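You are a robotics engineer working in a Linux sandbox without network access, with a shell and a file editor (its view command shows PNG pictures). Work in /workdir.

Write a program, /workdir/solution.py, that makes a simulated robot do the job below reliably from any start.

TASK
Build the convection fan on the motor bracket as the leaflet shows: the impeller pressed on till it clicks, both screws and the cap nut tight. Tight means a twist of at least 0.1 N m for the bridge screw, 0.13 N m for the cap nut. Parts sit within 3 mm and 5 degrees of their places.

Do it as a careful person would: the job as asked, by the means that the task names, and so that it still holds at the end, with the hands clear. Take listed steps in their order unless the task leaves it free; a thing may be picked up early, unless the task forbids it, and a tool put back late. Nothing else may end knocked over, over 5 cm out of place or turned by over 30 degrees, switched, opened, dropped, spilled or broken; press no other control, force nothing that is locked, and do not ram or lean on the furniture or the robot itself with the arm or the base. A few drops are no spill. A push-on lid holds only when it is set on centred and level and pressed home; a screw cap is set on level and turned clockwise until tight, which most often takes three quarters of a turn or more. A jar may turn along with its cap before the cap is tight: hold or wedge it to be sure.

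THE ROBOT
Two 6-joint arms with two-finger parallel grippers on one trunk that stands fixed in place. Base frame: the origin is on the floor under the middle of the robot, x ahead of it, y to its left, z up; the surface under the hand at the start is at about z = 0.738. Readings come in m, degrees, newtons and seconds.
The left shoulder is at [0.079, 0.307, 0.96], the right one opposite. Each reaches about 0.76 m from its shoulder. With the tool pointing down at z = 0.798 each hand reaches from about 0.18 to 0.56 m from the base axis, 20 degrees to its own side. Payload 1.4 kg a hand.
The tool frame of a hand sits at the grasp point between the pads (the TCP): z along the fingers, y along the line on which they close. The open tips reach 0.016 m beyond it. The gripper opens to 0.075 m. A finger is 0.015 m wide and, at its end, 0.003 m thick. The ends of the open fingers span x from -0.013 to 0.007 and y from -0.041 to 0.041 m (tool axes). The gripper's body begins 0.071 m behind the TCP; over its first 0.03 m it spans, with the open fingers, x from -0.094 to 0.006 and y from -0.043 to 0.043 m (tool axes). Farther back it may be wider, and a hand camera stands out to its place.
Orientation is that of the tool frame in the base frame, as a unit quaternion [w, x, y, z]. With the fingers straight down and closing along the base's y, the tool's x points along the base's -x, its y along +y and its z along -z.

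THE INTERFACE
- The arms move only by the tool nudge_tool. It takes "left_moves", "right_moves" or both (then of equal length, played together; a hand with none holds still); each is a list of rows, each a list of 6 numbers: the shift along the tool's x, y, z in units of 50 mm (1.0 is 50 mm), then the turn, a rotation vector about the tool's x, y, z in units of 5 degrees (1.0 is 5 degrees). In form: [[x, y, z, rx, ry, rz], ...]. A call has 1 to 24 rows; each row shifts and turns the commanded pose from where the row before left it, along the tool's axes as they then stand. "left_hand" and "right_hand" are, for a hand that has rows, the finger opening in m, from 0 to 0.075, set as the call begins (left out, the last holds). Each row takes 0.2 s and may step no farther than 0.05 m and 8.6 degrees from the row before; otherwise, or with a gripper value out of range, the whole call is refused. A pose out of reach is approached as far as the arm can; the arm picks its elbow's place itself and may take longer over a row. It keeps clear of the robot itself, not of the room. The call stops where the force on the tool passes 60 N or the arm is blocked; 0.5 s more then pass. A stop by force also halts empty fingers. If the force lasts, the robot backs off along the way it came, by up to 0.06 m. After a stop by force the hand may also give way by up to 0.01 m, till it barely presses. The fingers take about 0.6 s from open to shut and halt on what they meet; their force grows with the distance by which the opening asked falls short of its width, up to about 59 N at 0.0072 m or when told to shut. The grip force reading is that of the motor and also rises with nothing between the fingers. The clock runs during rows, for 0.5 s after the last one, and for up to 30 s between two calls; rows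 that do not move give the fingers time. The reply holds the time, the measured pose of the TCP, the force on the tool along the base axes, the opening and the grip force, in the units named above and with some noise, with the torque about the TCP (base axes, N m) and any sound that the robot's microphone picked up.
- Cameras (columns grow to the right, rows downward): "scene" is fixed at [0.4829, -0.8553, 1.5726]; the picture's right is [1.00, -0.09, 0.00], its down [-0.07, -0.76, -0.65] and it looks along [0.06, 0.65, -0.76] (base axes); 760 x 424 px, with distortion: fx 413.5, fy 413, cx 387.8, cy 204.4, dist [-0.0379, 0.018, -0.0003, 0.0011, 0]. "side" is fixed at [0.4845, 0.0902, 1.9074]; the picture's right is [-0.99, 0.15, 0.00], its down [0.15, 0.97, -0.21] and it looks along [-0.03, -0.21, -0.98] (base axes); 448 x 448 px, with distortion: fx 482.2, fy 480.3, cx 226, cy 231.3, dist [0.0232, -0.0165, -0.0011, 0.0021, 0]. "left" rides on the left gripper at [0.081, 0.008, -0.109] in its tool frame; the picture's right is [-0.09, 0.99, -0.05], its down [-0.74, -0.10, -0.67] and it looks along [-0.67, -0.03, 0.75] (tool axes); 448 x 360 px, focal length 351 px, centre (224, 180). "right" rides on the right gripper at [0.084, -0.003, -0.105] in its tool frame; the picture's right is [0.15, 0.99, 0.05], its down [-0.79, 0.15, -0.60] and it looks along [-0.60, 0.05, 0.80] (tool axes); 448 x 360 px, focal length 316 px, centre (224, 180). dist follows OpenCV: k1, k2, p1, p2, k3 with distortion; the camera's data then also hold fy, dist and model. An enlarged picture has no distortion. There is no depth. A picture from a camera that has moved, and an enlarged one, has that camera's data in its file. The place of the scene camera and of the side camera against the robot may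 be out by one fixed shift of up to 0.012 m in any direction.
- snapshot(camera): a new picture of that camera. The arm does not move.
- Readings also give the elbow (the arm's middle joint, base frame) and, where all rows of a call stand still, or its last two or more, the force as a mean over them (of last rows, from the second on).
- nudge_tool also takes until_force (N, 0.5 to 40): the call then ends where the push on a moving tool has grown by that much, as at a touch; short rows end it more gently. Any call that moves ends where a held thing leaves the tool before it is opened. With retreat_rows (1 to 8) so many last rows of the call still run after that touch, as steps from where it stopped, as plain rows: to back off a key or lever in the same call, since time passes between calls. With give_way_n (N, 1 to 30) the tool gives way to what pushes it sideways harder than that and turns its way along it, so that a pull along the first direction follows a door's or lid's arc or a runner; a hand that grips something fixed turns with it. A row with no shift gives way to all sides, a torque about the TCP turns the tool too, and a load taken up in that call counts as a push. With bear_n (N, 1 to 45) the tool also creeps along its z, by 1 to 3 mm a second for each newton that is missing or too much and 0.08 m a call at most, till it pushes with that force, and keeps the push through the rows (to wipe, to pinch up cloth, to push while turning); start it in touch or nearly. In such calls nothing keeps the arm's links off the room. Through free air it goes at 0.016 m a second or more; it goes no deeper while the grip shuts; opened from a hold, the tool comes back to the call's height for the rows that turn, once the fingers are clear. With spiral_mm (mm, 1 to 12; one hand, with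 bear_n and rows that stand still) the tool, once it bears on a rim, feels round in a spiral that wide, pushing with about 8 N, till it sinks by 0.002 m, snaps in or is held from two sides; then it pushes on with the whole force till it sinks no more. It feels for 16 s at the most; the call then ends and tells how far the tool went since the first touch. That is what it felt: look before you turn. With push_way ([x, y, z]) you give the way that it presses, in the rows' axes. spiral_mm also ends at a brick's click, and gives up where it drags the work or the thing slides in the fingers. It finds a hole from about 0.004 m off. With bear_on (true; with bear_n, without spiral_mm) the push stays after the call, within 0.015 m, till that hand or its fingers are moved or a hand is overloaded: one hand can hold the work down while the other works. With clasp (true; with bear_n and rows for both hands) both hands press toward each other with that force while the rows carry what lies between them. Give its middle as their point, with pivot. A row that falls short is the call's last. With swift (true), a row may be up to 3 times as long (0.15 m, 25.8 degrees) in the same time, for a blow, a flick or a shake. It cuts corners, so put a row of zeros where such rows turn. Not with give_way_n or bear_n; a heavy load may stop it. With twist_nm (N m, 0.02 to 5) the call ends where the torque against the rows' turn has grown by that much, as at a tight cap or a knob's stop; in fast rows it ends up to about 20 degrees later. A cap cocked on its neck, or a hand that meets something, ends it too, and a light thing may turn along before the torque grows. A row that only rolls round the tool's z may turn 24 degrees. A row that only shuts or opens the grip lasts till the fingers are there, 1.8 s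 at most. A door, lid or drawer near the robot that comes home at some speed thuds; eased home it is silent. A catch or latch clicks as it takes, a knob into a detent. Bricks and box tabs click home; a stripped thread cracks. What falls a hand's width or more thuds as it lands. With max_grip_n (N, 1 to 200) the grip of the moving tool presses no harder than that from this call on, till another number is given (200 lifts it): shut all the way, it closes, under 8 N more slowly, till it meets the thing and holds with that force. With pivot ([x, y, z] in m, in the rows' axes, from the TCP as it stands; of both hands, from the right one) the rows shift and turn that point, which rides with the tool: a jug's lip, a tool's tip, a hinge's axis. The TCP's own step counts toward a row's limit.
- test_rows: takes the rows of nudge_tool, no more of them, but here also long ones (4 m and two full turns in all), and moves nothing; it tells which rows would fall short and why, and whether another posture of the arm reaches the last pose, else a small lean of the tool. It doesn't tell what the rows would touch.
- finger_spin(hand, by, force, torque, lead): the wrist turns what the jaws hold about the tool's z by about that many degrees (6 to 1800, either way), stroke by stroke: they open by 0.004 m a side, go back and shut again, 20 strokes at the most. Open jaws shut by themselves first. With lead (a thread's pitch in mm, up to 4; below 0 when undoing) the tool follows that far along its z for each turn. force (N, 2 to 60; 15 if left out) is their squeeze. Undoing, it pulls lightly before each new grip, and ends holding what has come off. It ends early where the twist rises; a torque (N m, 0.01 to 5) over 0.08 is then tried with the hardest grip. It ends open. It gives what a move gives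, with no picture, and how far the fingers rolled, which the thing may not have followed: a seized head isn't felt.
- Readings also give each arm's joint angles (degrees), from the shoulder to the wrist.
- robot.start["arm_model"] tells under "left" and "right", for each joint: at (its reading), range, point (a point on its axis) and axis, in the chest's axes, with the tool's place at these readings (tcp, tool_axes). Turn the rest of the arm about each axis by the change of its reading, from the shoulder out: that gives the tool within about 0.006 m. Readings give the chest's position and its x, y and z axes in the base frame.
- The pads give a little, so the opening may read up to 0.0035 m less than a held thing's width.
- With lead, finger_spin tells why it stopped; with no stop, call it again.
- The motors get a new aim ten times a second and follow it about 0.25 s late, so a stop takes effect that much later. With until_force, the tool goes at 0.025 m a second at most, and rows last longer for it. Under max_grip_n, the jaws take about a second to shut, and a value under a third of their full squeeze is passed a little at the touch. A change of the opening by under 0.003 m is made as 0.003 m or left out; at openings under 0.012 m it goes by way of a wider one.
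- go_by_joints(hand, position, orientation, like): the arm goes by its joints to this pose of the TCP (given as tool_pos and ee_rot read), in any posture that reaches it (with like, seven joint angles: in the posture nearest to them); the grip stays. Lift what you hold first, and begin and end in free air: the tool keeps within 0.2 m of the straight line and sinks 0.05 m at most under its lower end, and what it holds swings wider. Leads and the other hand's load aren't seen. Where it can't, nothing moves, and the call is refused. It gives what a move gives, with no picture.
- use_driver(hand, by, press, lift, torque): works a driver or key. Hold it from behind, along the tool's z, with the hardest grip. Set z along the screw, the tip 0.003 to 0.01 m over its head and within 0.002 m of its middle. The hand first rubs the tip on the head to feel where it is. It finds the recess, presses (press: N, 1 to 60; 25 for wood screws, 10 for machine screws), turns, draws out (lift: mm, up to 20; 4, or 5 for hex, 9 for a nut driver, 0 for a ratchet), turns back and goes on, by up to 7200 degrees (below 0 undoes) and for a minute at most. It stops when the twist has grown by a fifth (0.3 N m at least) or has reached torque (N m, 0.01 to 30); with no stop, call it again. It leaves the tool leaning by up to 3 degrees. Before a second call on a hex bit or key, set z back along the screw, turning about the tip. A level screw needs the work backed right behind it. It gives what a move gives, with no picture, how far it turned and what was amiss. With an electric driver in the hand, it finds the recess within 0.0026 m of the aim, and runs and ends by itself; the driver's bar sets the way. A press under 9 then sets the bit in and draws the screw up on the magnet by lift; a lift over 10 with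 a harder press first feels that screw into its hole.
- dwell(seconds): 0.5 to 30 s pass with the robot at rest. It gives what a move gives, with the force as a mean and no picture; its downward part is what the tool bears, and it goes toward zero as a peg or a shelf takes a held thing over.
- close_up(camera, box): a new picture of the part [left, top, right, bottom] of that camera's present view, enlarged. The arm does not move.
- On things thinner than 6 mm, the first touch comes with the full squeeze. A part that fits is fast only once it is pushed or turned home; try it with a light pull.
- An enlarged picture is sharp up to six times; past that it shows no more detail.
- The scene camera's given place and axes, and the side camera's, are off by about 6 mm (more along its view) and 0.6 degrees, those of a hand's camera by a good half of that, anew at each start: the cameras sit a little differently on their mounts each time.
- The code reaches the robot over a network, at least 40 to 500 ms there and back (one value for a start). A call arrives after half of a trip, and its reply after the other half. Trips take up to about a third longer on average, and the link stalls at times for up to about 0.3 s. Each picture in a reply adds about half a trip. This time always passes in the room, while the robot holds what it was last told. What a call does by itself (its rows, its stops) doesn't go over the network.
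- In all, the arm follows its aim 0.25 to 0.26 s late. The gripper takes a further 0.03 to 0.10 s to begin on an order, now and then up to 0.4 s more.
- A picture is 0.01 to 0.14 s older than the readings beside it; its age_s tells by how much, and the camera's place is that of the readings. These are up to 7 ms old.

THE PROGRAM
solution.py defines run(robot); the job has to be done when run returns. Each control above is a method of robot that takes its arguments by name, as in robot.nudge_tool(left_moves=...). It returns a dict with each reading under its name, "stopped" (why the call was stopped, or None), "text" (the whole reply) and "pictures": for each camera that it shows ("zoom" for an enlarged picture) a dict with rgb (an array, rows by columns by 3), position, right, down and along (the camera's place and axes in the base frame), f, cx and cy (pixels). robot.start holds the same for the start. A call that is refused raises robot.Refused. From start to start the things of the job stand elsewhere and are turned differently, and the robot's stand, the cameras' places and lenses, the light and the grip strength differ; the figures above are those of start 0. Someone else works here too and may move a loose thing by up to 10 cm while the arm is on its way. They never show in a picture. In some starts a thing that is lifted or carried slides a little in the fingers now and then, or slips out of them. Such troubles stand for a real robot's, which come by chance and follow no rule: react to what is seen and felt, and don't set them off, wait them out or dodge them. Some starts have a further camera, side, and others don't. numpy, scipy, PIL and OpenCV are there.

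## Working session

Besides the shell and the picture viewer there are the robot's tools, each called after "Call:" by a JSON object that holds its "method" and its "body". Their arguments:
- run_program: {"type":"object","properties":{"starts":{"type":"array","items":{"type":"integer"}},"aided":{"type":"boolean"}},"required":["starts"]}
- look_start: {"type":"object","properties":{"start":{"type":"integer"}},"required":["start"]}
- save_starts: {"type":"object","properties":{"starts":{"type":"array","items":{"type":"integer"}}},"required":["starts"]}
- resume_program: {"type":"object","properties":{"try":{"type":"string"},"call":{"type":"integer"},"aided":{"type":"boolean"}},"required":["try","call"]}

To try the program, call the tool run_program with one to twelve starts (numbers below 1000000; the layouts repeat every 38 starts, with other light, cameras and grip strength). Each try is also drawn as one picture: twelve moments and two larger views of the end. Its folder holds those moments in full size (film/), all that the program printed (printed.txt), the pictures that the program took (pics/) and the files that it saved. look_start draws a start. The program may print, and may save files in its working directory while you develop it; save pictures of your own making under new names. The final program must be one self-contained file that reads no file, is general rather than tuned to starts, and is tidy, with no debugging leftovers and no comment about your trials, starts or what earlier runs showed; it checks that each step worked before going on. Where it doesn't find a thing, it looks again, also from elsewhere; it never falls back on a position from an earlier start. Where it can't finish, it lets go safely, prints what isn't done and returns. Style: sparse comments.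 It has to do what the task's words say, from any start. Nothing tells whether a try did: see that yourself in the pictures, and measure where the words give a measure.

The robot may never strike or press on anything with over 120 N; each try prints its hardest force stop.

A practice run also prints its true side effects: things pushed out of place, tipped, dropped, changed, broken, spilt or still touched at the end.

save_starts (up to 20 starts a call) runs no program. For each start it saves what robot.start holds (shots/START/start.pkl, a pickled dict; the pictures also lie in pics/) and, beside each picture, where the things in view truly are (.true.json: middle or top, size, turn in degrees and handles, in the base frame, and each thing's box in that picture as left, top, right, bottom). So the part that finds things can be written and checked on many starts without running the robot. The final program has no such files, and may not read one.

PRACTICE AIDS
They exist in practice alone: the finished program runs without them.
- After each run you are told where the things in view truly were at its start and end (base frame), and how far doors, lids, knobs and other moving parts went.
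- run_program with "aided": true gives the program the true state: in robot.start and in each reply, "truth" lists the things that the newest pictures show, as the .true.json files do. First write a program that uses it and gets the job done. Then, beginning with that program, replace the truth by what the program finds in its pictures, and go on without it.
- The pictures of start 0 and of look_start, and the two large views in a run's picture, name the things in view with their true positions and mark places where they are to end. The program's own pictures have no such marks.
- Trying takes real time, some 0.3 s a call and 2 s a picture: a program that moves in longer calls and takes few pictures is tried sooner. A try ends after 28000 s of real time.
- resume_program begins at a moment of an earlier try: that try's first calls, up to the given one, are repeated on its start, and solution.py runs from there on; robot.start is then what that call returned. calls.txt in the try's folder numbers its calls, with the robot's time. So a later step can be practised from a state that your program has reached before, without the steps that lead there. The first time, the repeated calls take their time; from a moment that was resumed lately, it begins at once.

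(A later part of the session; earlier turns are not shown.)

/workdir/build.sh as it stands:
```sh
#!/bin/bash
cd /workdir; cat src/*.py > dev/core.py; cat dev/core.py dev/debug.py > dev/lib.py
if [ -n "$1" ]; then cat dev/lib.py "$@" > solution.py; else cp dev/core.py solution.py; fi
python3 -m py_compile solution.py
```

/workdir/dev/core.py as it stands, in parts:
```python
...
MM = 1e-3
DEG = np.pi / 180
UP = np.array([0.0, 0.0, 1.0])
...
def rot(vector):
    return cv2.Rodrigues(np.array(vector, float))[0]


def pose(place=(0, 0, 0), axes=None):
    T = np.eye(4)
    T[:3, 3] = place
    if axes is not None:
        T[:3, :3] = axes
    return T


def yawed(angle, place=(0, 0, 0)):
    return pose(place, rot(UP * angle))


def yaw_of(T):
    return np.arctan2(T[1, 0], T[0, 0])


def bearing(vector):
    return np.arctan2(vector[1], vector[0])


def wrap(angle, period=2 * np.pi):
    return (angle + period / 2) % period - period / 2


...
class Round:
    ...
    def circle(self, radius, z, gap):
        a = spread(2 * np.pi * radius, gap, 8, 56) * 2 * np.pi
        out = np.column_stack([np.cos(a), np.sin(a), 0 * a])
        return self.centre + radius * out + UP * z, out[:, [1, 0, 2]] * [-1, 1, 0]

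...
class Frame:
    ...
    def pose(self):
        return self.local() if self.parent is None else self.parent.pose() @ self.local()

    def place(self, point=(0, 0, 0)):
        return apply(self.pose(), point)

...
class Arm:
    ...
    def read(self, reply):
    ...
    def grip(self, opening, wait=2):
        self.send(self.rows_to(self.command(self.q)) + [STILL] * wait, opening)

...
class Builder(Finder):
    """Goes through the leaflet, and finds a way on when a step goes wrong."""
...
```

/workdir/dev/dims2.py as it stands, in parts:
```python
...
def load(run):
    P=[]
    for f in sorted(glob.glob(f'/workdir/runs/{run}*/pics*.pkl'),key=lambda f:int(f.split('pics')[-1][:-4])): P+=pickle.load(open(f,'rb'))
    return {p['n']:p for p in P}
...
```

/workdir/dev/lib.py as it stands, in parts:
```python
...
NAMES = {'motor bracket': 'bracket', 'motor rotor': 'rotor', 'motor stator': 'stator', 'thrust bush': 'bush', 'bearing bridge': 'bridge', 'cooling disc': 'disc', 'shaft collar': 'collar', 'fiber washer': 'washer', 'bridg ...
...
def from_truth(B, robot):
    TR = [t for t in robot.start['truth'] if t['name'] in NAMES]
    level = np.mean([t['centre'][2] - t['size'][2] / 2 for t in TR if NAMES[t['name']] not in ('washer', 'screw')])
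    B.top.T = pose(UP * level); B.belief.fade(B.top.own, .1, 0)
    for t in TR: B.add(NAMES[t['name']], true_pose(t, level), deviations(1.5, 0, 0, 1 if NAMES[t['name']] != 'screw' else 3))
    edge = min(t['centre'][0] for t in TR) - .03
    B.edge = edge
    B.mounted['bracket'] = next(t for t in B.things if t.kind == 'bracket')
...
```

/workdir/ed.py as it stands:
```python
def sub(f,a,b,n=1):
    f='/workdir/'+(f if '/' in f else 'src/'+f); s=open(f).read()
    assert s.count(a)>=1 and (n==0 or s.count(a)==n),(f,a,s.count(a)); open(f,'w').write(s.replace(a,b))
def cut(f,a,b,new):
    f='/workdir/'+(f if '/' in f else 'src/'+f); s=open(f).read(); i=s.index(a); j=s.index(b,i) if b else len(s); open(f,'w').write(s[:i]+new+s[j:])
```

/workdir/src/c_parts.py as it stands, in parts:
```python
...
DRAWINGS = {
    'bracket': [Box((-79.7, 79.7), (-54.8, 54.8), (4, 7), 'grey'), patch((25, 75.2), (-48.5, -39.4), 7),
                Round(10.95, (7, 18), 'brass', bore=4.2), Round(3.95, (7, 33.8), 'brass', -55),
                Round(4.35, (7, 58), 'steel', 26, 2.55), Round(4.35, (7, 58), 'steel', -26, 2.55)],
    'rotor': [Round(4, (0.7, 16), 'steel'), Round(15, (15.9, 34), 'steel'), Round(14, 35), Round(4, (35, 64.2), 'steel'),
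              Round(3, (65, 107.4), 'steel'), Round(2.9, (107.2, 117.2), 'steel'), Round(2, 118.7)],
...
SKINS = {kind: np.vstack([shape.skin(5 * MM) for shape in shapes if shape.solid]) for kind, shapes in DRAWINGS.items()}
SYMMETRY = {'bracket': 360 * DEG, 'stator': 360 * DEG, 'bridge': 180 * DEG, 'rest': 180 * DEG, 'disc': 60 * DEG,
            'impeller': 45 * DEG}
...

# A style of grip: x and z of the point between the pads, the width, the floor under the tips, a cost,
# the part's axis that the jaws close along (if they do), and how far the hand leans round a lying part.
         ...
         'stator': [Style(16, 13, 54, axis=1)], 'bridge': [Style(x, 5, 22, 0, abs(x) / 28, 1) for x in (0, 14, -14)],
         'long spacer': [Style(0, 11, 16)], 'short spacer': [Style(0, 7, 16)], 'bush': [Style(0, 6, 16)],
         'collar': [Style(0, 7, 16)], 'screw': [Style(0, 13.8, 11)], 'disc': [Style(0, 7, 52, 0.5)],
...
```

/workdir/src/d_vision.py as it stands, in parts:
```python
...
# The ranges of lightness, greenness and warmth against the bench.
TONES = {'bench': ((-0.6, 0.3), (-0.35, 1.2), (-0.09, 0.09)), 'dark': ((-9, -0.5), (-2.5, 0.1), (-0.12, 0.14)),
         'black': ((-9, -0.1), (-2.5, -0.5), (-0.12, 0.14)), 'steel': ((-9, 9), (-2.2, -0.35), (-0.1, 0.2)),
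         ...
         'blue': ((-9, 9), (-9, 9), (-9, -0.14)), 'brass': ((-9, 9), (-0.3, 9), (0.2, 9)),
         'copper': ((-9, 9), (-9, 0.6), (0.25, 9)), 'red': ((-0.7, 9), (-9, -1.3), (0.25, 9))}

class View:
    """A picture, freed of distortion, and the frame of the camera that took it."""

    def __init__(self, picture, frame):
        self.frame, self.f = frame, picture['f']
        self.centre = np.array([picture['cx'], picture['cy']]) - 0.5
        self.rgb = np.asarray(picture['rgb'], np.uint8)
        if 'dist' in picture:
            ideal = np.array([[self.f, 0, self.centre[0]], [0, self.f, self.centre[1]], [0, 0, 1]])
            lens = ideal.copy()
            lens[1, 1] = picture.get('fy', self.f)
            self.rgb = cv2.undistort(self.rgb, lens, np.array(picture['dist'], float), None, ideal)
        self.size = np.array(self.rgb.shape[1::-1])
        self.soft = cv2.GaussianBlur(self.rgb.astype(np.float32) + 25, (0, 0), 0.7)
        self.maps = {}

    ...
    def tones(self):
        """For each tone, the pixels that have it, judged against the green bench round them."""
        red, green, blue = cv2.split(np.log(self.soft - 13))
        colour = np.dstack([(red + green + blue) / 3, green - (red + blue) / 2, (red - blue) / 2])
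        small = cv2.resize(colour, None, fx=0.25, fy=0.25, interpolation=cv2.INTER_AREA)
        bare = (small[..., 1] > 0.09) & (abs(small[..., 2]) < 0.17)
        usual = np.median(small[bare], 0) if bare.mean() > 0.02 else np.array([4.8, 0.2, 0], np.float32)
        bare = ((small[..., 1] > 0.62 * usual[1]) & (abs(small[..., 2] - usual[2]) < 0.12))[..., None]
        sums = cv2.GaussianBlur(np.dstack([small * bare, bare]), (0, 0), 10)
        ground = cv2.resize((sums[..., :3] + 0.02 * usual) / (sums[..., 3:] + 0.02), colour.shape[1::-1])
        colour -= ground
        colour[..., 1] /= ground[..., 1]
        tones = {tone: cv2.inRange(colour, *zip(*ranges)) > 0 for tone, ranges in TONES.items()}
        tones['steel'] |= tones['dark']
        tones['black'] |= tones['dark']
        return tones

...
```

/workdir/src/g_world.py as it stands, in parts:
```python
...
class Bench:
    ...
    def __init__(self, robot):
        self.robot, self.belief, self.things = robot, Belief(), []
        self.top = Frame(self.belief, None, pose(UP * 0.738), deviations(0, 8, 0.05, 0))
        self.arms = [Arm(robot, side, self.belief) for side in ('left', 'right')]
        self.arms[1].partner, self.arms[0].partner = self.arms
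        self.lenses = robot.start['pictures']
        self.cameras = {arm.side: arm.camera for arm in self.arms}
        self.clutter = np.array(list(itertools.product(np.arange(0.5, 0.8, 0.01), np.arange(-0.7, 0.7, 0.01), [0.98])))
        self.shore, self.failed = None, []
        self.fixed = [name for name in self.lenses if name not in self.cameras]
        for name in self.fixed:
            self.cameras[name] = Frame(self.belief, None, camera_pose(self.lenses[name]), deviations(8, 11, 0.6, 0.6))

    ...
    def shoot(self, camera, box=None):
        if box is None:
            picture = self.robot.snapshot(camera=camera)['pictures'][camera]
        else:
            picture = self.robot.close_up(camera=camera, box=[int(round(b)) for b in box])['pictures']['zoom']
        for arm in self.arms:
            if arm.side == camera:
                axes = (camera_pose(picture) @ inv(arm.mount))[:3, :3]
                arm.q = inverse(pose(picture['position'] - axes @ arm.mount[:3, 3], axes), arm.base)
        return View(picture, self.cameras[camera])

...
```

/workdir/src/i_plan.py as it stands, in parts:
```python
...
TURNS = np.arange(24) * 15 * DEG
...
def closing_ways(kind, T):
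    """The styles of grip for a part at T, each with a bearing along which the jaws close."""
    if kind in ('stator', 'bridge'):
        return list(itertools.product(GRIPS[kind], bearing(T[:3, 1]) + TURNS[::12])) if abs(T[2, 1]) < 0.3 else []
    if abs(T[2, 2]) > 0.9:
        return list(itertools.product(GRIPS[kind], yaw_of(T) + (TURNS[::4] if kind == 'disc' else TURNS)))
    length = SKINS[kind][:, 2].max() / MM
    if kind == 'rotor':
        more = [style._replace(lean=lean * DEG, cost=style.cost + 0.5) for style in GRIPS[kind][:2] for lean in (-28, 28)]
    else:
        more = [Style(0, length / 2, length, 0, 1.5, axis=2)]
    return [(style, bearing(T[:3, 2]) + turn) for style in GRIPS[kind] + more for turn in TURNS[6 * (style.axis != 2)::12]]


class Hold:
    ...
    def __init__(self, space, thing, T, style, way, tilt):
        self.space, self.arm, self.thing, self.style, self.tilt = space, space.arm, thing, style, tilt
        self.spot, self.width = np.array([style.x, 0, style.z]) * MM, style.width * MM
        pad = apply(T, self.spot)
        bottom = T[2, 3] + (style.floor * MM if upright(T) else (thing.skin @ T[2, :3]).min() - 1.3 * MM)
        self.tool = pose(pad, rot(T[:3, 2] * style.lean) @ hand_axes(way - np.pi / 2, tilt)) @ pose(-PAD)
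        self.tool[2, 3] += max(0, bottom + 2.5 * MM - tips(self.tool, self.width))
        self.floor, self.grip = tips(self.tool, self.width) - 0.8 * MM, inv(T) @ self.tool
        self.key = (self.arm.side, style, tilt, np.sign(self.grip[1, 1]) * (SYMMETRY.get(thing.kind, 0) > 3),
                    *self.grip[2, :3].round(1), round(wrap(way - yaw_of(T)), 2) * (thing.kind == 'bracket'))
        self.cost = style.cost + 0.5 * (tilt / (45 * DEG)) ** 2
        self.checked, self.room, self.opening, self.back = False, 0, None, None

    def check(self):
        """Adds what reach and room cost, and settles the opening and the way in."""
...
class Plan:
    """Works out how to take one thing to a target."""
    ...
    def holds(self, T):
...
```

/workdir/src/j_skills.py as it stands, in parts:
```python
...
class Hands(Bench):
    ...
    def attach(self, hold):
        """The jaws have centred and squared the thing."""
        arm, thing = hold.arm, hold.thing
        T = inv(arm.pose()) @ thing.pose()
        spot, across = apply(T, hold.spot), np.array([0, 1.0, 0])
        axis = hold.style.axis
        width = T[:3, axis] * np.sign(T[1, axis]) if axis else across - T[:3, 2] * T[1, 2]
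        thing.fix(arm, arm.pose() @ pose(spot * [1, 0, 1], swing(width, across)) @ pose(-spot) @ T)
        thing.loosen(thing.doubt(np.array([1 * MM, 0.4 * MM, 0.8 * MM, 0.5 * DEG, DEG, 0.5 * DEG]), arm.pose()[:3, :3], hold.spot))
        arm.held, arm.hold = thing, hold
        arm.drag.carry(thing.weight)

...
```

View /workdir/pics/m.png

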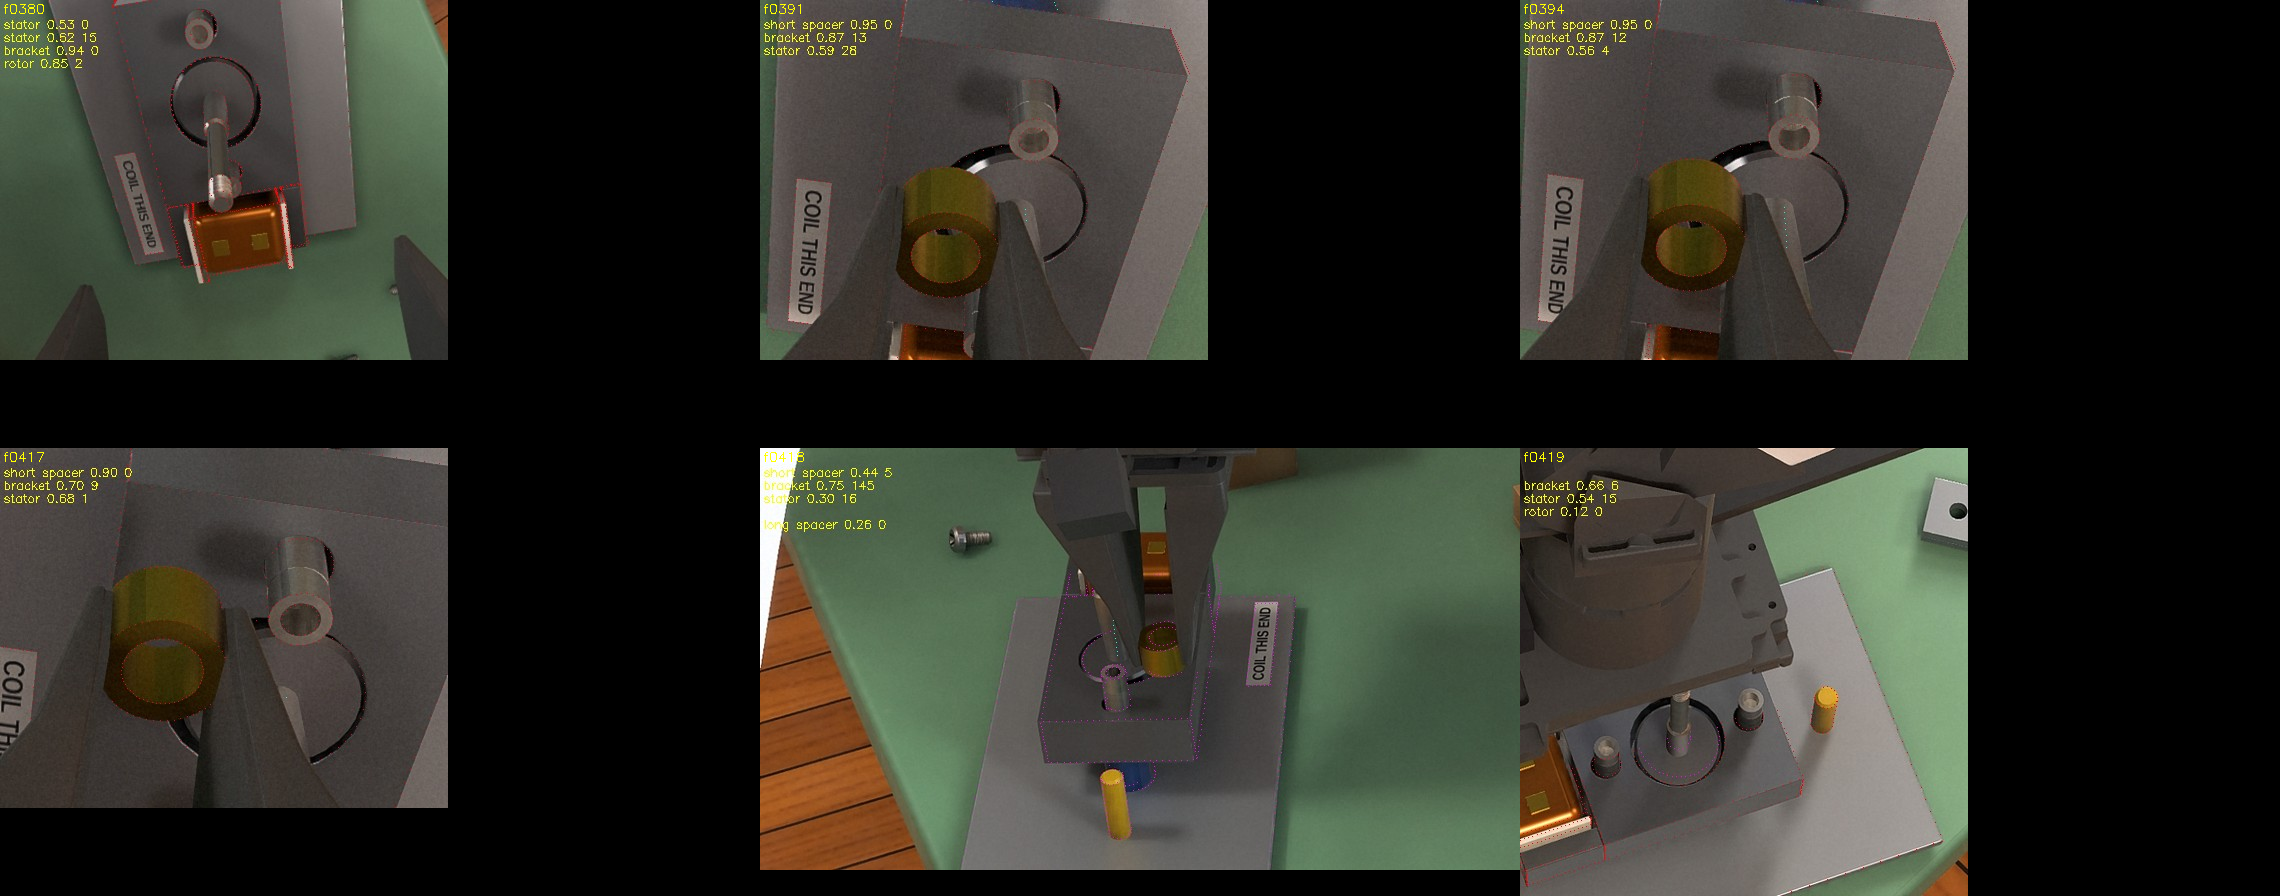

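```bash
cd /workdir && cat ed.py det.sh sim.sh dev/sim.py dev/fake.py dev/det.py dev/off.py dev/ld.py; python3 - <<'E'
import cv2,numpy as np,glob
for s in range(20):
  o=[]
  for c in('scene','side','left','right'):
    im=cv2.imread(f'shots/{s}/pics/000_{c}.png')
    if im is None: o.append('   -    '); continue
    b,g,r=cv2.split(np.log(cv2.GaussianBlur(im.astype(np.float32),(0,0),2)+12))
    G=g-(r+b)/2; W=(r-b)/2; m=(G>.04)&(abs(W)<.17)
    o.append('%.2f/%+.2f/%.2f'%(np.median(G[m]),np.median(W[m]),m.mean()) if m.any() else 'none')
  print(s,*o)
E
```

```text
def sub(f,a,b,n=1):
    f='/workdir/'+(f if '/' in f else 'src/'+f); s=open(f).read()
    assert s.count(a)>=1 and (n==0 or s.count(a)==n),(f,a,s.count(a)); open(f,'w').write(s.replace(a,b))
def cut(f,a,b,new):
    f='/workdir/'+(f if '/' in f else 'src/'+f); s=open(f).read(); i=s.index(a); j=s.index(b,i) if b else len(s); open(f,'w').write(s[:i]+new+s[j:])
cd /workdir; ./build.sh; export OMP_NUM_THREADS=1 OPENBLAS_NUM_THREADS=1; python3 dev/det.py 0 2 4 5 > /tmp/a 2>&1 & python3 dev/det.py 6 7 9 12 > /tmp/b 2>&1; wait; cat /tmp/a /tmp/b
python3 -c "
import cv2,numpy as np; cv2.imwrite('pics/m.png',np.vstack([cv2.imread('/tmp/m0.png'),cv2.imread('/tmp/m6.png')]))"
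cd /workdir; ./build.sh; export OMP_NUM_THREADS=1 OPENBLAS_NUM_THREADS=1; timeout 560 python3 -u dev/sim.py 0 2 4 5 > /tmp/a 2>&1 & timeout 560 python3 -u dev/sim.py 6 7 9 12 > /tmp/b 2>&1; wait; cat /tmp/a /tmp/b > /tmp/sim.txt; python3 mont.py 4 1 /tmp/p{0,2,4,5,6,7,9,12}.png
exec(open('/workdir/dev/ld.py').read()); exec(open('/workdir/dev/plot.py').read())
def CHECKPOINT(*a): pass
def follow(s,route,opening=None,*a,**k):
    s.q=route[-1]; s.load=s.loads(s.q)[0]; ROWS[0]+=len(route)
    if opening is not None: s.width=opening
    return True
ROWS=[0]; Arm.follow=follow; Arm.relax=lambda s:0
def say(*a): print(f'{_time.process_time()-T0:4.0f}',*[round(x,2) if isinstance(x,float) else x for x in a])
class Sim(Builder):
    def look(s,*a): return True
    def review(s,*a): pass
    def pick(s,h):
        A,t=h.arm,h.thing; say('   pick',t.kind,t.place()[:2],A.side,'tilt',h.tilt/DEG,'room',h.room/MM,'cost',h.cost)
        s.travel(A,pose(h.back*.045)@h.tool,h.opening); A.follow([A.joints(h.tool)],h.width); s.attach(h); s.frm=t.place(); s.withdraw(A)
    def set_down(s,A,T):
        t=A.held; say('   down',T[:2,3]); s.travel(A,pose(UP*.025)@T@inv(t.local())); A.go(T@inv(t.local())); t.fix(s.top,T); A.held=None; A.drag.carry(0); A.width+=.007; s.withdraw(A); MOVES.append((s.frm,t.points()))
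    def mount(s,A,seat,goal,short):
        t=A.held; br=s.mounted['bracket']; say('   mount',t.kind,A.side,short,'tilt',angle_between((goal@inv(t.local()))[:3,2],-UP)/DEG) if short or t.kind=='screw' else 0
        s.travel(A,pose(UP*(seat.top+.015-seat.place[2]))@goal@inv(t.local())); A.go(pose(UP*short)@goal@inv(t.local())); t.fix(br,goal); A.held=None; A.drag.carry(0); A.width+=.007; s.withdraw(A); s.mounted[t.kind]=seat.part=t
    def tighten(s,seat,arms):
        br=s.mounted['bracket']; T=pose(br.place([seat.place[0],0,THREADS[seat.kind][1]]),hand_axes(0))@pose(-TIP); w=GRIPS[seat.kind][0][2]*MM+.009
        S=[s.sector(A,Space(s,A,[seat.part]),T,seat.part.place(),w) for A in arms]; say('   sector',[len(x) for x in S]); k=np.argmax([len(x) for x in S])
        s.travel(arms[k],pose(T[:3,3]+UP*.027,hand_axes(S[k][0])),w); seat.part.fix(br,br.pose()@pose([seat.place[0],0,THREADS[seat.kind][0]]))
    def search(s,k): return False
for n in map(int,sys.argv[1:]):
    B,_,TP,lev=ld(n); B.__class__=Sim; T0=_time.process_time(); MOVES=[]; ROWS[0]=0; print('=====',n)
    class R: Refused=RuntimeError; dwell=None
    B.robot=R; Sim.recover=lambda s,t:0
    for A in B.arms: A.parked=False
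    for k in B.missing():
        T=max((T for kk,T in TP if kk==k),key=lambda T:min([norm(t.place()-T[:3,3]) for t in B.known(k)]+[9])); T[2,3]+=B.level()-lev; B.add(k,T,np.zeros(6)); B.clutter=B.clutter[norm((B.clutter-T[:3,3])[:,:2],axis=1)>.02]
    im,px=plot(B)
    try: B.build()
    except Exception as e: say('FAIL',_tb.format_exc()[-400:])
    print('moves',len(MOVES),'rows',ROWS[0])
    for a,P in MOVES: cv2.polylines(im,[cv2.convexHull(px(P))],True,(0,255,255)); cv2.line(im,px(a),px(P.mean(0)),(0,160,160))
    cv2.imwrite(f'/tmp/p{n}.png',im[::-1][80:])
class Fake:
    Refused=RuntimeError
    def __init__(s,n):
        s.start,s.O=_pk.load(open(f'/workdir/runs/035_start{n}/survey.pkl','rb')); s.now={}; s.n=0
        for o in s.O:
            for p in o['pics']: p['rgb']=cv2.imdecode(p['rgb'],1)
            if o['cam'] not in('left','right'): s.now[o['cam']]=o
        s.stops=[o for o in s.O if o['cam'] in('left','right')]
        s.truth=list({(t['name'],tuple(np.round(t['centre'],2))):t for o in s.O for t in o['truth'] if t['name'] in NAMES}.values())
        s.start['truth']=s.truth
    def goto(s,B,o):
        s.now[o['cam']]=o; k=o['cam']=='right'; B.arms[k].read(o['replies'][k]); return B.arms[k]
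    def snapshot(s,camera): s.n+=1; _N[0]+=1; return {'pictures':{camera:s.now[camera]['pics'][0]}}
    def close_up(s,camera,box):
        s.n+=1; _N[0]+=1; P=s.now[camera]['pics']; p=P[0]; h,w=p['rgb'].shape[:2]; k=w/(box[2]-box[0])
        q=dict(P[-1]); q.pop('dist',None); q.update(f=p['f']*k,cx=(p['cx']-box[0])*k,cy=(p['cy']-box[1])*k); im=np.zeros((h,w,3),np.uint8)
        for t in P:
            r=q['f']/t['f']; M=np.array([[r,0,q['cx']-.5-r*(t['cx']-.5)],[0,r,q['cy']-.5-r*(t['cy']-.5)]])
            m=cv2.warpAffine(np.ones(t['rgb'].shape[:2],np.uint8),M,(w,h),flags=cv2.INTER_NEAREST)>0
            if m.any():
                src=cv2.GaussianBlur(t['rgb'],(0,0),.55*np.sqrt(1/r**2-1)) if r<.97 else t['rgb']
                im[m]=cv2.warpAffine(src,M,(w,h),flags=cv2.INTER_CUBIC,borderMode=cv2.BORDER_REPLICATE)[m]
        q['rgb']=im; return {'pictures':{'zoom':q}}
exec(open('/workdir/dev/off.py').read()); exec(open('/workdir/dev/fake.py').read())
KEEP=False; Arm.relax=lambda s:0; Builder.search=lambda s,k:0; LOG=[]
def say(*a): LOG.append(a)
IM=[]
def DBG(v,t,f):
    im=draw(v,[(t.shapes,f.T,(0,0,255),None)],2); u=v.pixels(apply(f.T,t.middle))*2; r=int(v.f*2*(t.size*1.6+.004)/f.T[2,3]); LOG[-1]+=(cv2.resize(cv2.getRectSubPix(im,(2*r,2*r),tuple(u)),(160,160),interpolation=cv2.INTER_AREA),)
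for n in map(int,sys.argv[1:]):
    R=Fake(n); B=Builder(R); t0=_time.time(); LOG.clear()
    lev=np.mean([t['centre'][2]-t['size'][2]/2 for t in R.truth if NAMES[t['name']] not in('washer','screw')])
    TP=[(NAMES[t['name']],true_pose(t,lev)) for t in R.truth]; TP+=[('rest',T) for k,T in TP if k=='washer']
    def err(k,p): return min(norm((T[:3,3]-p)[:2]) for kk,T in TP if kk==k)
    B.park=lambda a:0; B.visit=lambda a,*st:R.goto(B,R.stops[12*(a.side=='right')+[0,1,2,3,4,7,8,10,11][LOOKOUTS.index(st)]])
    for A in B.arms: A.read(R.O[0]['replies'][A.side=='right'])
    S=B.survey(); B.robot=None; del B.park,B.visit
    for A in B.arms: A.robot=None

    _P(open(f'/tmp/sv{n}.pkl','wb')).dump((B,S,TP,lev))
    print(n,'fresh',[t.kind for t in B.fresh],[a[1:] for a in LOG if a[0]=='unconfirmed'])
    print(n,'end',dict(B.missing()),R.n,round(_time.time()-t0),'level',(B.level()-lev)/MM,[(t.kind,round(err(t.kind,t.place())/MM)) for t in B.things if err(t.kind,t.place())>.012])
    for a,b in zip(LOG,LOG[1:]):
        if b[0]=='confirm':
            e=err(b[2],b[3]*MM); sc=float(b[4].split()[0])
            if (e<.03 and (sc<.6 or float(b[4].split()[3])<.6)) or (e>=.03 and sc>.46): cv2.putText(b[5],f'{n} {b[1]} {b[2]}',(2,12),0,.4,(0,255,255) if e<.03 else (255,0,255)); cv2.putText(b[5],b[4].replace('0.','.'),(2,155),0,.4,(255,255,255)); IM.append(b[5])
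IM=IM[:36]; IM+=[IM[0]*0]*(-len(IM)%12); cv2.imwrite(f'/tmp/m{sys.argv[1]}.png',np.vstack([np.hstack(IM[k:k+12]) for k in range(0,len(IM),12)]))
exec(open('/workdir/dev/lib.py').read())
import sys; _OUT=sys.stdout; SAVE_FITS=False
exec(open('/workdir/dev/off.py').read())
def ld(n):
    class U(_pk.Unpickler):
        def persistent_load(s, p): return None if p == 'none' else SKINS[p[2:]] if p[0] == 's' else globals()[p[2:]] if p[0] == 'c' else DRAWINGS[p[2:]]
    return U(open(f'/tmp/sv{n}.pkl','rb')).load()
0 0.16/-0.03/0.21 0.17/+0.01/0.37 0.16/+0.04/0.48 0.17/-0.02/0.54
1 0.24/+0.00/0.25 0.24/+0.04/0.40 0.26/+0.03/0.57 0.23/+0.03/0.54
2 0.18/-0.05/0.25 0.12/-0.06/0.40 0.22/-0.06/0.41 0.20/-0.11/0.76
3 0.22/-0.03/0.27 0.20/+0.00/0.63 0.21/-0.02/0.78 0.23/-0.02/0.87
4 0.14/-0.04/0.28 0.17/+0.01/0.34 0.26/-0.03/0.63 0.16/-0.02/0.39
5 0.24/-0.03/0.24 0.25/-0.02/0.42 0.19/+0.05/0.45 0.18/+0.07/0.59
6 0.26/+0.04/0.29 0.24/-0.09/0.30 0.23/-0.07/0.29 0.27/-0.10/0.47
7 0.16/-0.08/0.28 0.11/-0.09/0.38 0.18/-0.05/0.77 0.16/-0.06/0.58
8 0.09/+0.03/0.34 0.15/-0.09/0.81 0.15/-0.01/0.64 0.16/-0.03/0.32
9 0.14/+0.01/0.34 0.10/+0.03/0.66 0.15/+0.06/0.36 0.11/+0.01/0.36
10 0.21/-0.02/0.26 0.21/-0.02/0.45 0.17/-0.07/0.57 0.16/-0.10/0.20
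11 0.10/-0.04/0.23 0.14/-0.04/0.39 0.12/-0.01/0.33 0.10/-0.10/0.50
12 0.16/-0.12/0.46 0.12/-0.14/0.35 0.11/-0.15/0.43 0.14/-0.14/0.56
13 0.07/-0.01/0.52 0.25/+0.06/0.37 0.28/+0.03/0.67 0.28/+0.03/0.89
14 0.18/-0.08/0.32 0.20/-0.04/0.52 0.16/-0.06/0.53 0.15/-0.04/0.38
15 0.18/-0.03/0.30 0.18/-0.06/0.36 0.21/-0.02/0.66 0.21/-0.01/0.77
16 0.14/-0.11/0.30 0.18/-0.06/0.73 0.17/-0.14/0.58 0.15/-0.16/0.15
17 0.19/-0.05/0.29 0.14/-0.02/0.44 0.19/-0.08/0.30 0.21/-0.13/0.90
18 0.17/-0.01/0.29 0.21/+0.07/0.38 0.17/+0.03/0.30 0.17/+0.05/0.51
19 0.13/-0.05/0.26 0.18/+0.04/0.32 0.17/-0.02/0.45 0.13/-0.02/0.43
```

```bash
cd /workdir && python3 - <<'E'
from ed import *
sub('d_vision.py','''    def __init__(self, picture, frame):
        self.frame, self.f = frame, picture['f']''','''    def __init__(self, picture, frame, greens):
        self.frame, self.greens, self.f = frame, greens, picture['f']''')
sub('d_vision.py','''"""A picture, freed of distortion, and the frame of the camera that took it."""''','''"""A picture, freed of distortion, with its camera's frame and the bench's colour in that camera's other pictures."""''')
cut('d_vision.py',"        bare = (small[..., 1] > 0.09)","        sums =","""        bare = abs(small[..., 2] + 0.05) < 0.2
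        if bare.mean() > 0.1:
            bare &= small[..., 1] > np.percentile(small[bare, 1], 88) - 0.05
            self.greens.append(np.median(small[bare], 0))
        usual = np.median(self.greens or [(4.8, 0.18, 0)], 0).astype(np.float32)
        bare = ((small[..., 1] > 0.81 * usual[1] - 0.034) & (abs(small[..., 2] - usual[2]) < 0.12))[..., None]
""")
sub('d_vision.py',"colour[..., 1] /= ground[..., 1]","colour[..., 1] /= 0.5 * ground[..., 1] + 0.09")
sub('g_world.py',"return View(picture, self.cameras[camera])","return View(picture, self.cameras[camera], self.greens[camera])")
sub('g_world.py',"        self.shore, self.failed = None, []\n","        self.shore, self.failed, self.greens = None, [], {name: [] for name in self.lenses}\n")
E
./build.sh; cat > /tmp/t.py <<'E'
exec(open('/workdir/dev/off.py').read())
import json
COL={'bench':(0,90,0),'grey':(150,150,150),'black':(60,0,60),'blue':(255,0,0),'brass':(0,220,220),'copper':(0,110,255),'red':(0,0,255)}
out=[]
for f in ['runs/036_start11/pics/026_zoom','runs/036_start11/pics/024_zoom','shots/8/pics/000_scene','shots/12/pics/000_side','shots/16/pics/000_left','shots/13/pics/000_scene']:
    im=cv2.imread(f+'.png'); v=View(dict(rgb=im[...,::-1],f=400,cx=0,cy=0),None,[]); t=v.tones(); m=im*0
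    for k in ['bench','grey','black','blue','copper','brass','red']: m[t[k]]=COL[k]
    print(f,v.greens)
    h=260; out.append(cv2.resize(np.vstack([im,m]),(im.shape[1]*h//im.shape[0],2*h),interpolation=cv2.INTER_AREA))
a,b=np.hstack(out[:3]),np.hstack(out[3:]); b=np.pad(b,((0,0),(0,a.shape[1]-b.shape[1]),(0,0)))
cv2.imwrite('pics/m.png',np.vstack([a,b]))
E
python3 /tmp/t.py
```

```text
runs/036_start11/pics/026_zoom [array([ 4.82,  0.11, -0.04], dtype=float32)]
runs/036_start11/pics/024_zoom [array([ 4.31,  0.11, -0.02], dtype=float32)]
shots/8/pics/000_scene [array([4.68, 0.14, 0.03], dtype=float32)]
shots/12/pics/000_side [array([ 4.78,  0.12, -0.14], dtype=float32)]
shots/16/pics/000_left [array([ 4.73,  0.17, -0.14], dtype=float32)]
shots/13/pics/000_scene [array([ 4.91,  0.3 , -0.04], dtype=float32)]
```

View /workdir/pics/m.png

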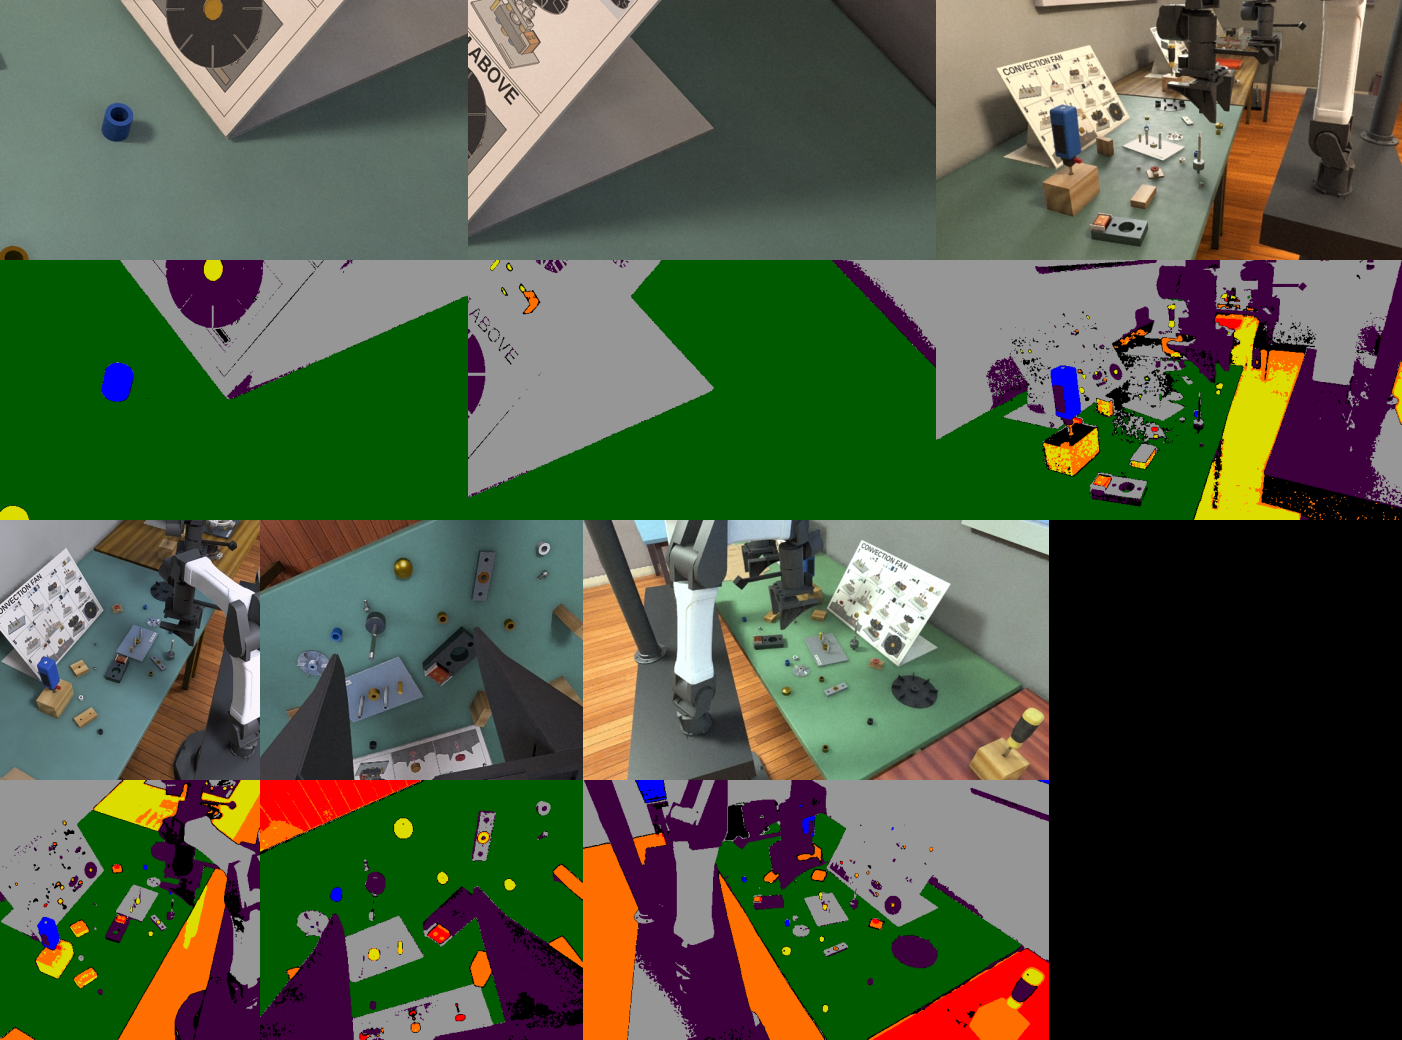

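```bash
cd /workdir && cat > /tmp/t.py <<'E'
exec(open('/workdir/dev/off.py').read())
im=cv2.imread('runs/036_start11/f0026.jpg'); v=View(dict(rgb=im[...,::-1],f=400,cx=0,cy=0),None,[]); t=v.tones()
print(v.greens)
for name,(x,y) in dict(top=(300,210),top2=(410,205),side=(310,255),coil=(465,245),coil2=(470,280),bench=(450,100),bench2=(400,390),robot=(120,300)).items():
    r,g,b=np.log(v.soft[y-3:y+4,x-3:x+4].mean((0,1))-13); print(name,np.array([(r+g+b)/3,g-(r+b)/2,(r-b)/2]),[k for k in t if t[k][y-3:y+4,x-3:x+4].mean()>.5])
E
python3 /tmp/t.py
```

```text
[array([ 4.84,  0.12, -0.02], dtype=float32)]
top [ 3.9  -0.01  0.07] ['black', 'steel', 'grey', 'white']
top2 [ 4.03 -0.01  0.07] ['black', 'steel']
side [3.2  0.13 0.  ] ['steel']
coil [3.73 0.29 1.05] ['brass']
coil2 [3.42 0.29 0.74] ['brass']
bench [ 4.98  0.12 -0.02] ['bench']
bench2 [ 4.27  0.1  -0.07] ['bench']
robot [ 4.26 -0.04  0.04] ['dark', 'black', 'steel']
```

```bash
cd /workdir && python3 - <<'E'
from ed import *
sub('d_vision.py',"'dark': ((-9, -0.5), (-2.5, 0.1), (-0.12, 0.14))","'dark': ((-9, -0.5), (-2.5, 0.25), (-0.12, 0.14))")
sub('d_vision.py',"'copper': ((-9, 9), (-9, 0.6), (0.25, 9))","'copper': ((-9, 9), (-9, 9), (0.25, 9))")
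sub('c_parts.py',"""SYMMETRY = {""","""BORE = DRAWINGS['stator'][1]
SKINS['stator'] = np.vstack([SKINS['stator'][norm(SKINS['stator'][:, :2], axis=1) > BORE.radius],
                             BORE.circle(BORE.radius, BORE.high, 3 * MM)[0]])
SYMMETRY = {""")
cut('c_parts.py',"# A style of grip","         'long spacer': [Style","""# A style of grip: x and z of the point between the pads, the width, the floor under the tips, a cost, the part's
# axis that the jaws close along (if they do), a turn of all this about z, and how far the hand leans round z.
Style = namedtuple('Style', 'x z width floor cost axis turn lean', defaults=(0, 0, None, 0, 0))
GRIPS = {'bracket': [Style(0, 13, 22, 7), Style(26, 40, 9, 7, 1), Style(-26, 40, 9, 7, 1)],
         'rotor': [Style(0, 53, 8), Style(0, 85, 6, 0, 1), Style(0, 25, 30, 0, 2)],
         'stator': [Style(16, 13, 54, axis=1), Style(-25, 19, 22, 0, 4, 0),
                    *(Style(-29.5, 19, 31, 0, 4.5, 0, turn * DEG) for turn in (-36.9, 36.9))],
         'bridge': [Style(x, 5, 22, 0, abs(x) / 28, 1) for x in (0, 14, -14, 28, -28)],
""")
cut('i_plan.py',"    if kind in ('stator', 'bridge'):\n        return list(","    if abs(T[2, 2]) > 0.9:","""    if kind in ('stator', 'bridge'):
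        return [(style, bearing(T[:3, style.axis]) + style.turn + turn) for style in GRIPS[kind] for turn in TURNS[::12]]
""")
sub('i_plan.py',"self.spot, self.width = np.array([style.x, 0, style.z]) * MM, style.width * MM","self.spot, self.width = rot(UP * style.turn) @ [style.x, 0, style.z] * MM, style.width * MM")
sub('i_plan.py',"np.sign(self.grip[1, 1]) * (SYMMETRY.get(thing.kind, 0) > 3),\n                    *self.grip[2, :3].round(1), round(wrap(way - yaw_of(T)), 2) * (thing.kind == 'bracket'))","*self.grip[2, :3].round(1),\n                    round(wrap(way - yaw_of(T) + 1), 2) * (SYMMETRY.get(thing.kind, 0) > 3))")
sub('j_skills.py',"""        axis = hold.style.axis
        width = T[:3, axis] * np.sign(T[1, axis]) if axis else across - T[:3, 2] * T[1, 2]
""","""        axis, axes = hold.style.axis, T[:3, :3] @ rot(UP * hold.style.turn)
        width = across - axes[:, 2] * axes[1, 2] if axis is None else axes[:, axis] * np.sign(axes[1, axis])
""")
E
./build.sh; cat > dev/reach.py <<'E'
exec(open('/workdir/dev/off.py').read())
for n in map(int,sys.argv[1:]):
    class R: Refused=RuntimeError; start=_pk.load(open(f'/workdir/shots/{n}/start.pkl','rb'))
    import json,glob
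    T={}
    for f in glob.glob(f'/workdir/shots/{n}/pics/*.true.json'):
        d=json.load(open(f)); d=d if isinstance(d,list) else d.get('things',d)
        for t in d:
            if t['name'] in NAMES and 'centre' in t: T[(t['name'],tuple(np.round(t['centre'],2)))]=t
    R.start['truth']=list(T.values()); B=Builder(R); from_truth(B,R); B.clutter=np.array([[9,9,9.]]); out=[]
    for t in B.things:
        d=min(norm((t.place(t.middle)-a.base)[:2]) for a in B.arms)
        if .2<d<(.5 if t.kind in('stator','bridge','screw') else .62): continue
        P=Plan(B,t,None,B.things); c=t.place(t.middle); r=''
        for a in TURNS[:12] if t.kind in('stator','bridge','screw','disc') else [0]:
            H=P.holds(yawed(a,c)@pose(-c)@t.pose()); m=min([h.check() for h in H],default=np.inf); r+='X' if m>9 else str(int(m))
        out.append(f'{t.kind} {d:.3f} {r}')
    print(n,len(B.things),'; '.join(out),flush=True)
E
export OMP_NUM_THREADS=1; python3 dev/reach.py 0 1 2 3 4 5 6 7 8 9 > /tmp/a 2>&1 & python3 dev/reach.py 10 11 12 13 14 15 16 17 18 19 > /tmp/b 2>&1; wait; cat /tmp/a /tmp/b
```

```text
0 16 stator 0.549 000000000000
1 16 
2 16 stator 0.532 000000000000; screw 0.577 100000000111
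3 16 collar 0.188 0
4 16 screw 0.615 000000001120
5 16 
6 14 
7 16 bracket 0.624 0; rotor 0.694 0; screw 0.620 001111110000
8 16 long spacer 0.645 0; short spacer 0.660 0; bridge 0.506 000000000000; impeller 0.624 0
9 16 long spacer 0.667 0
10 16 stator 0.643 761000000077
11 16 stator 0.172 000000000XX0
12 16 stator 0.502 000000000000; screw 0.567 000000001100; screw 0.646 000022110000
13 16 
14 16 
15 16 
16 16 long spacer 0.663 0; collar 0.713 X
17 16 collar 0.658 0; screw 0.547 000000000000; screw 0.616 000001111110
18 15 stator 0.557 000000551000; screw 0.510 000000000000
19 16 
```

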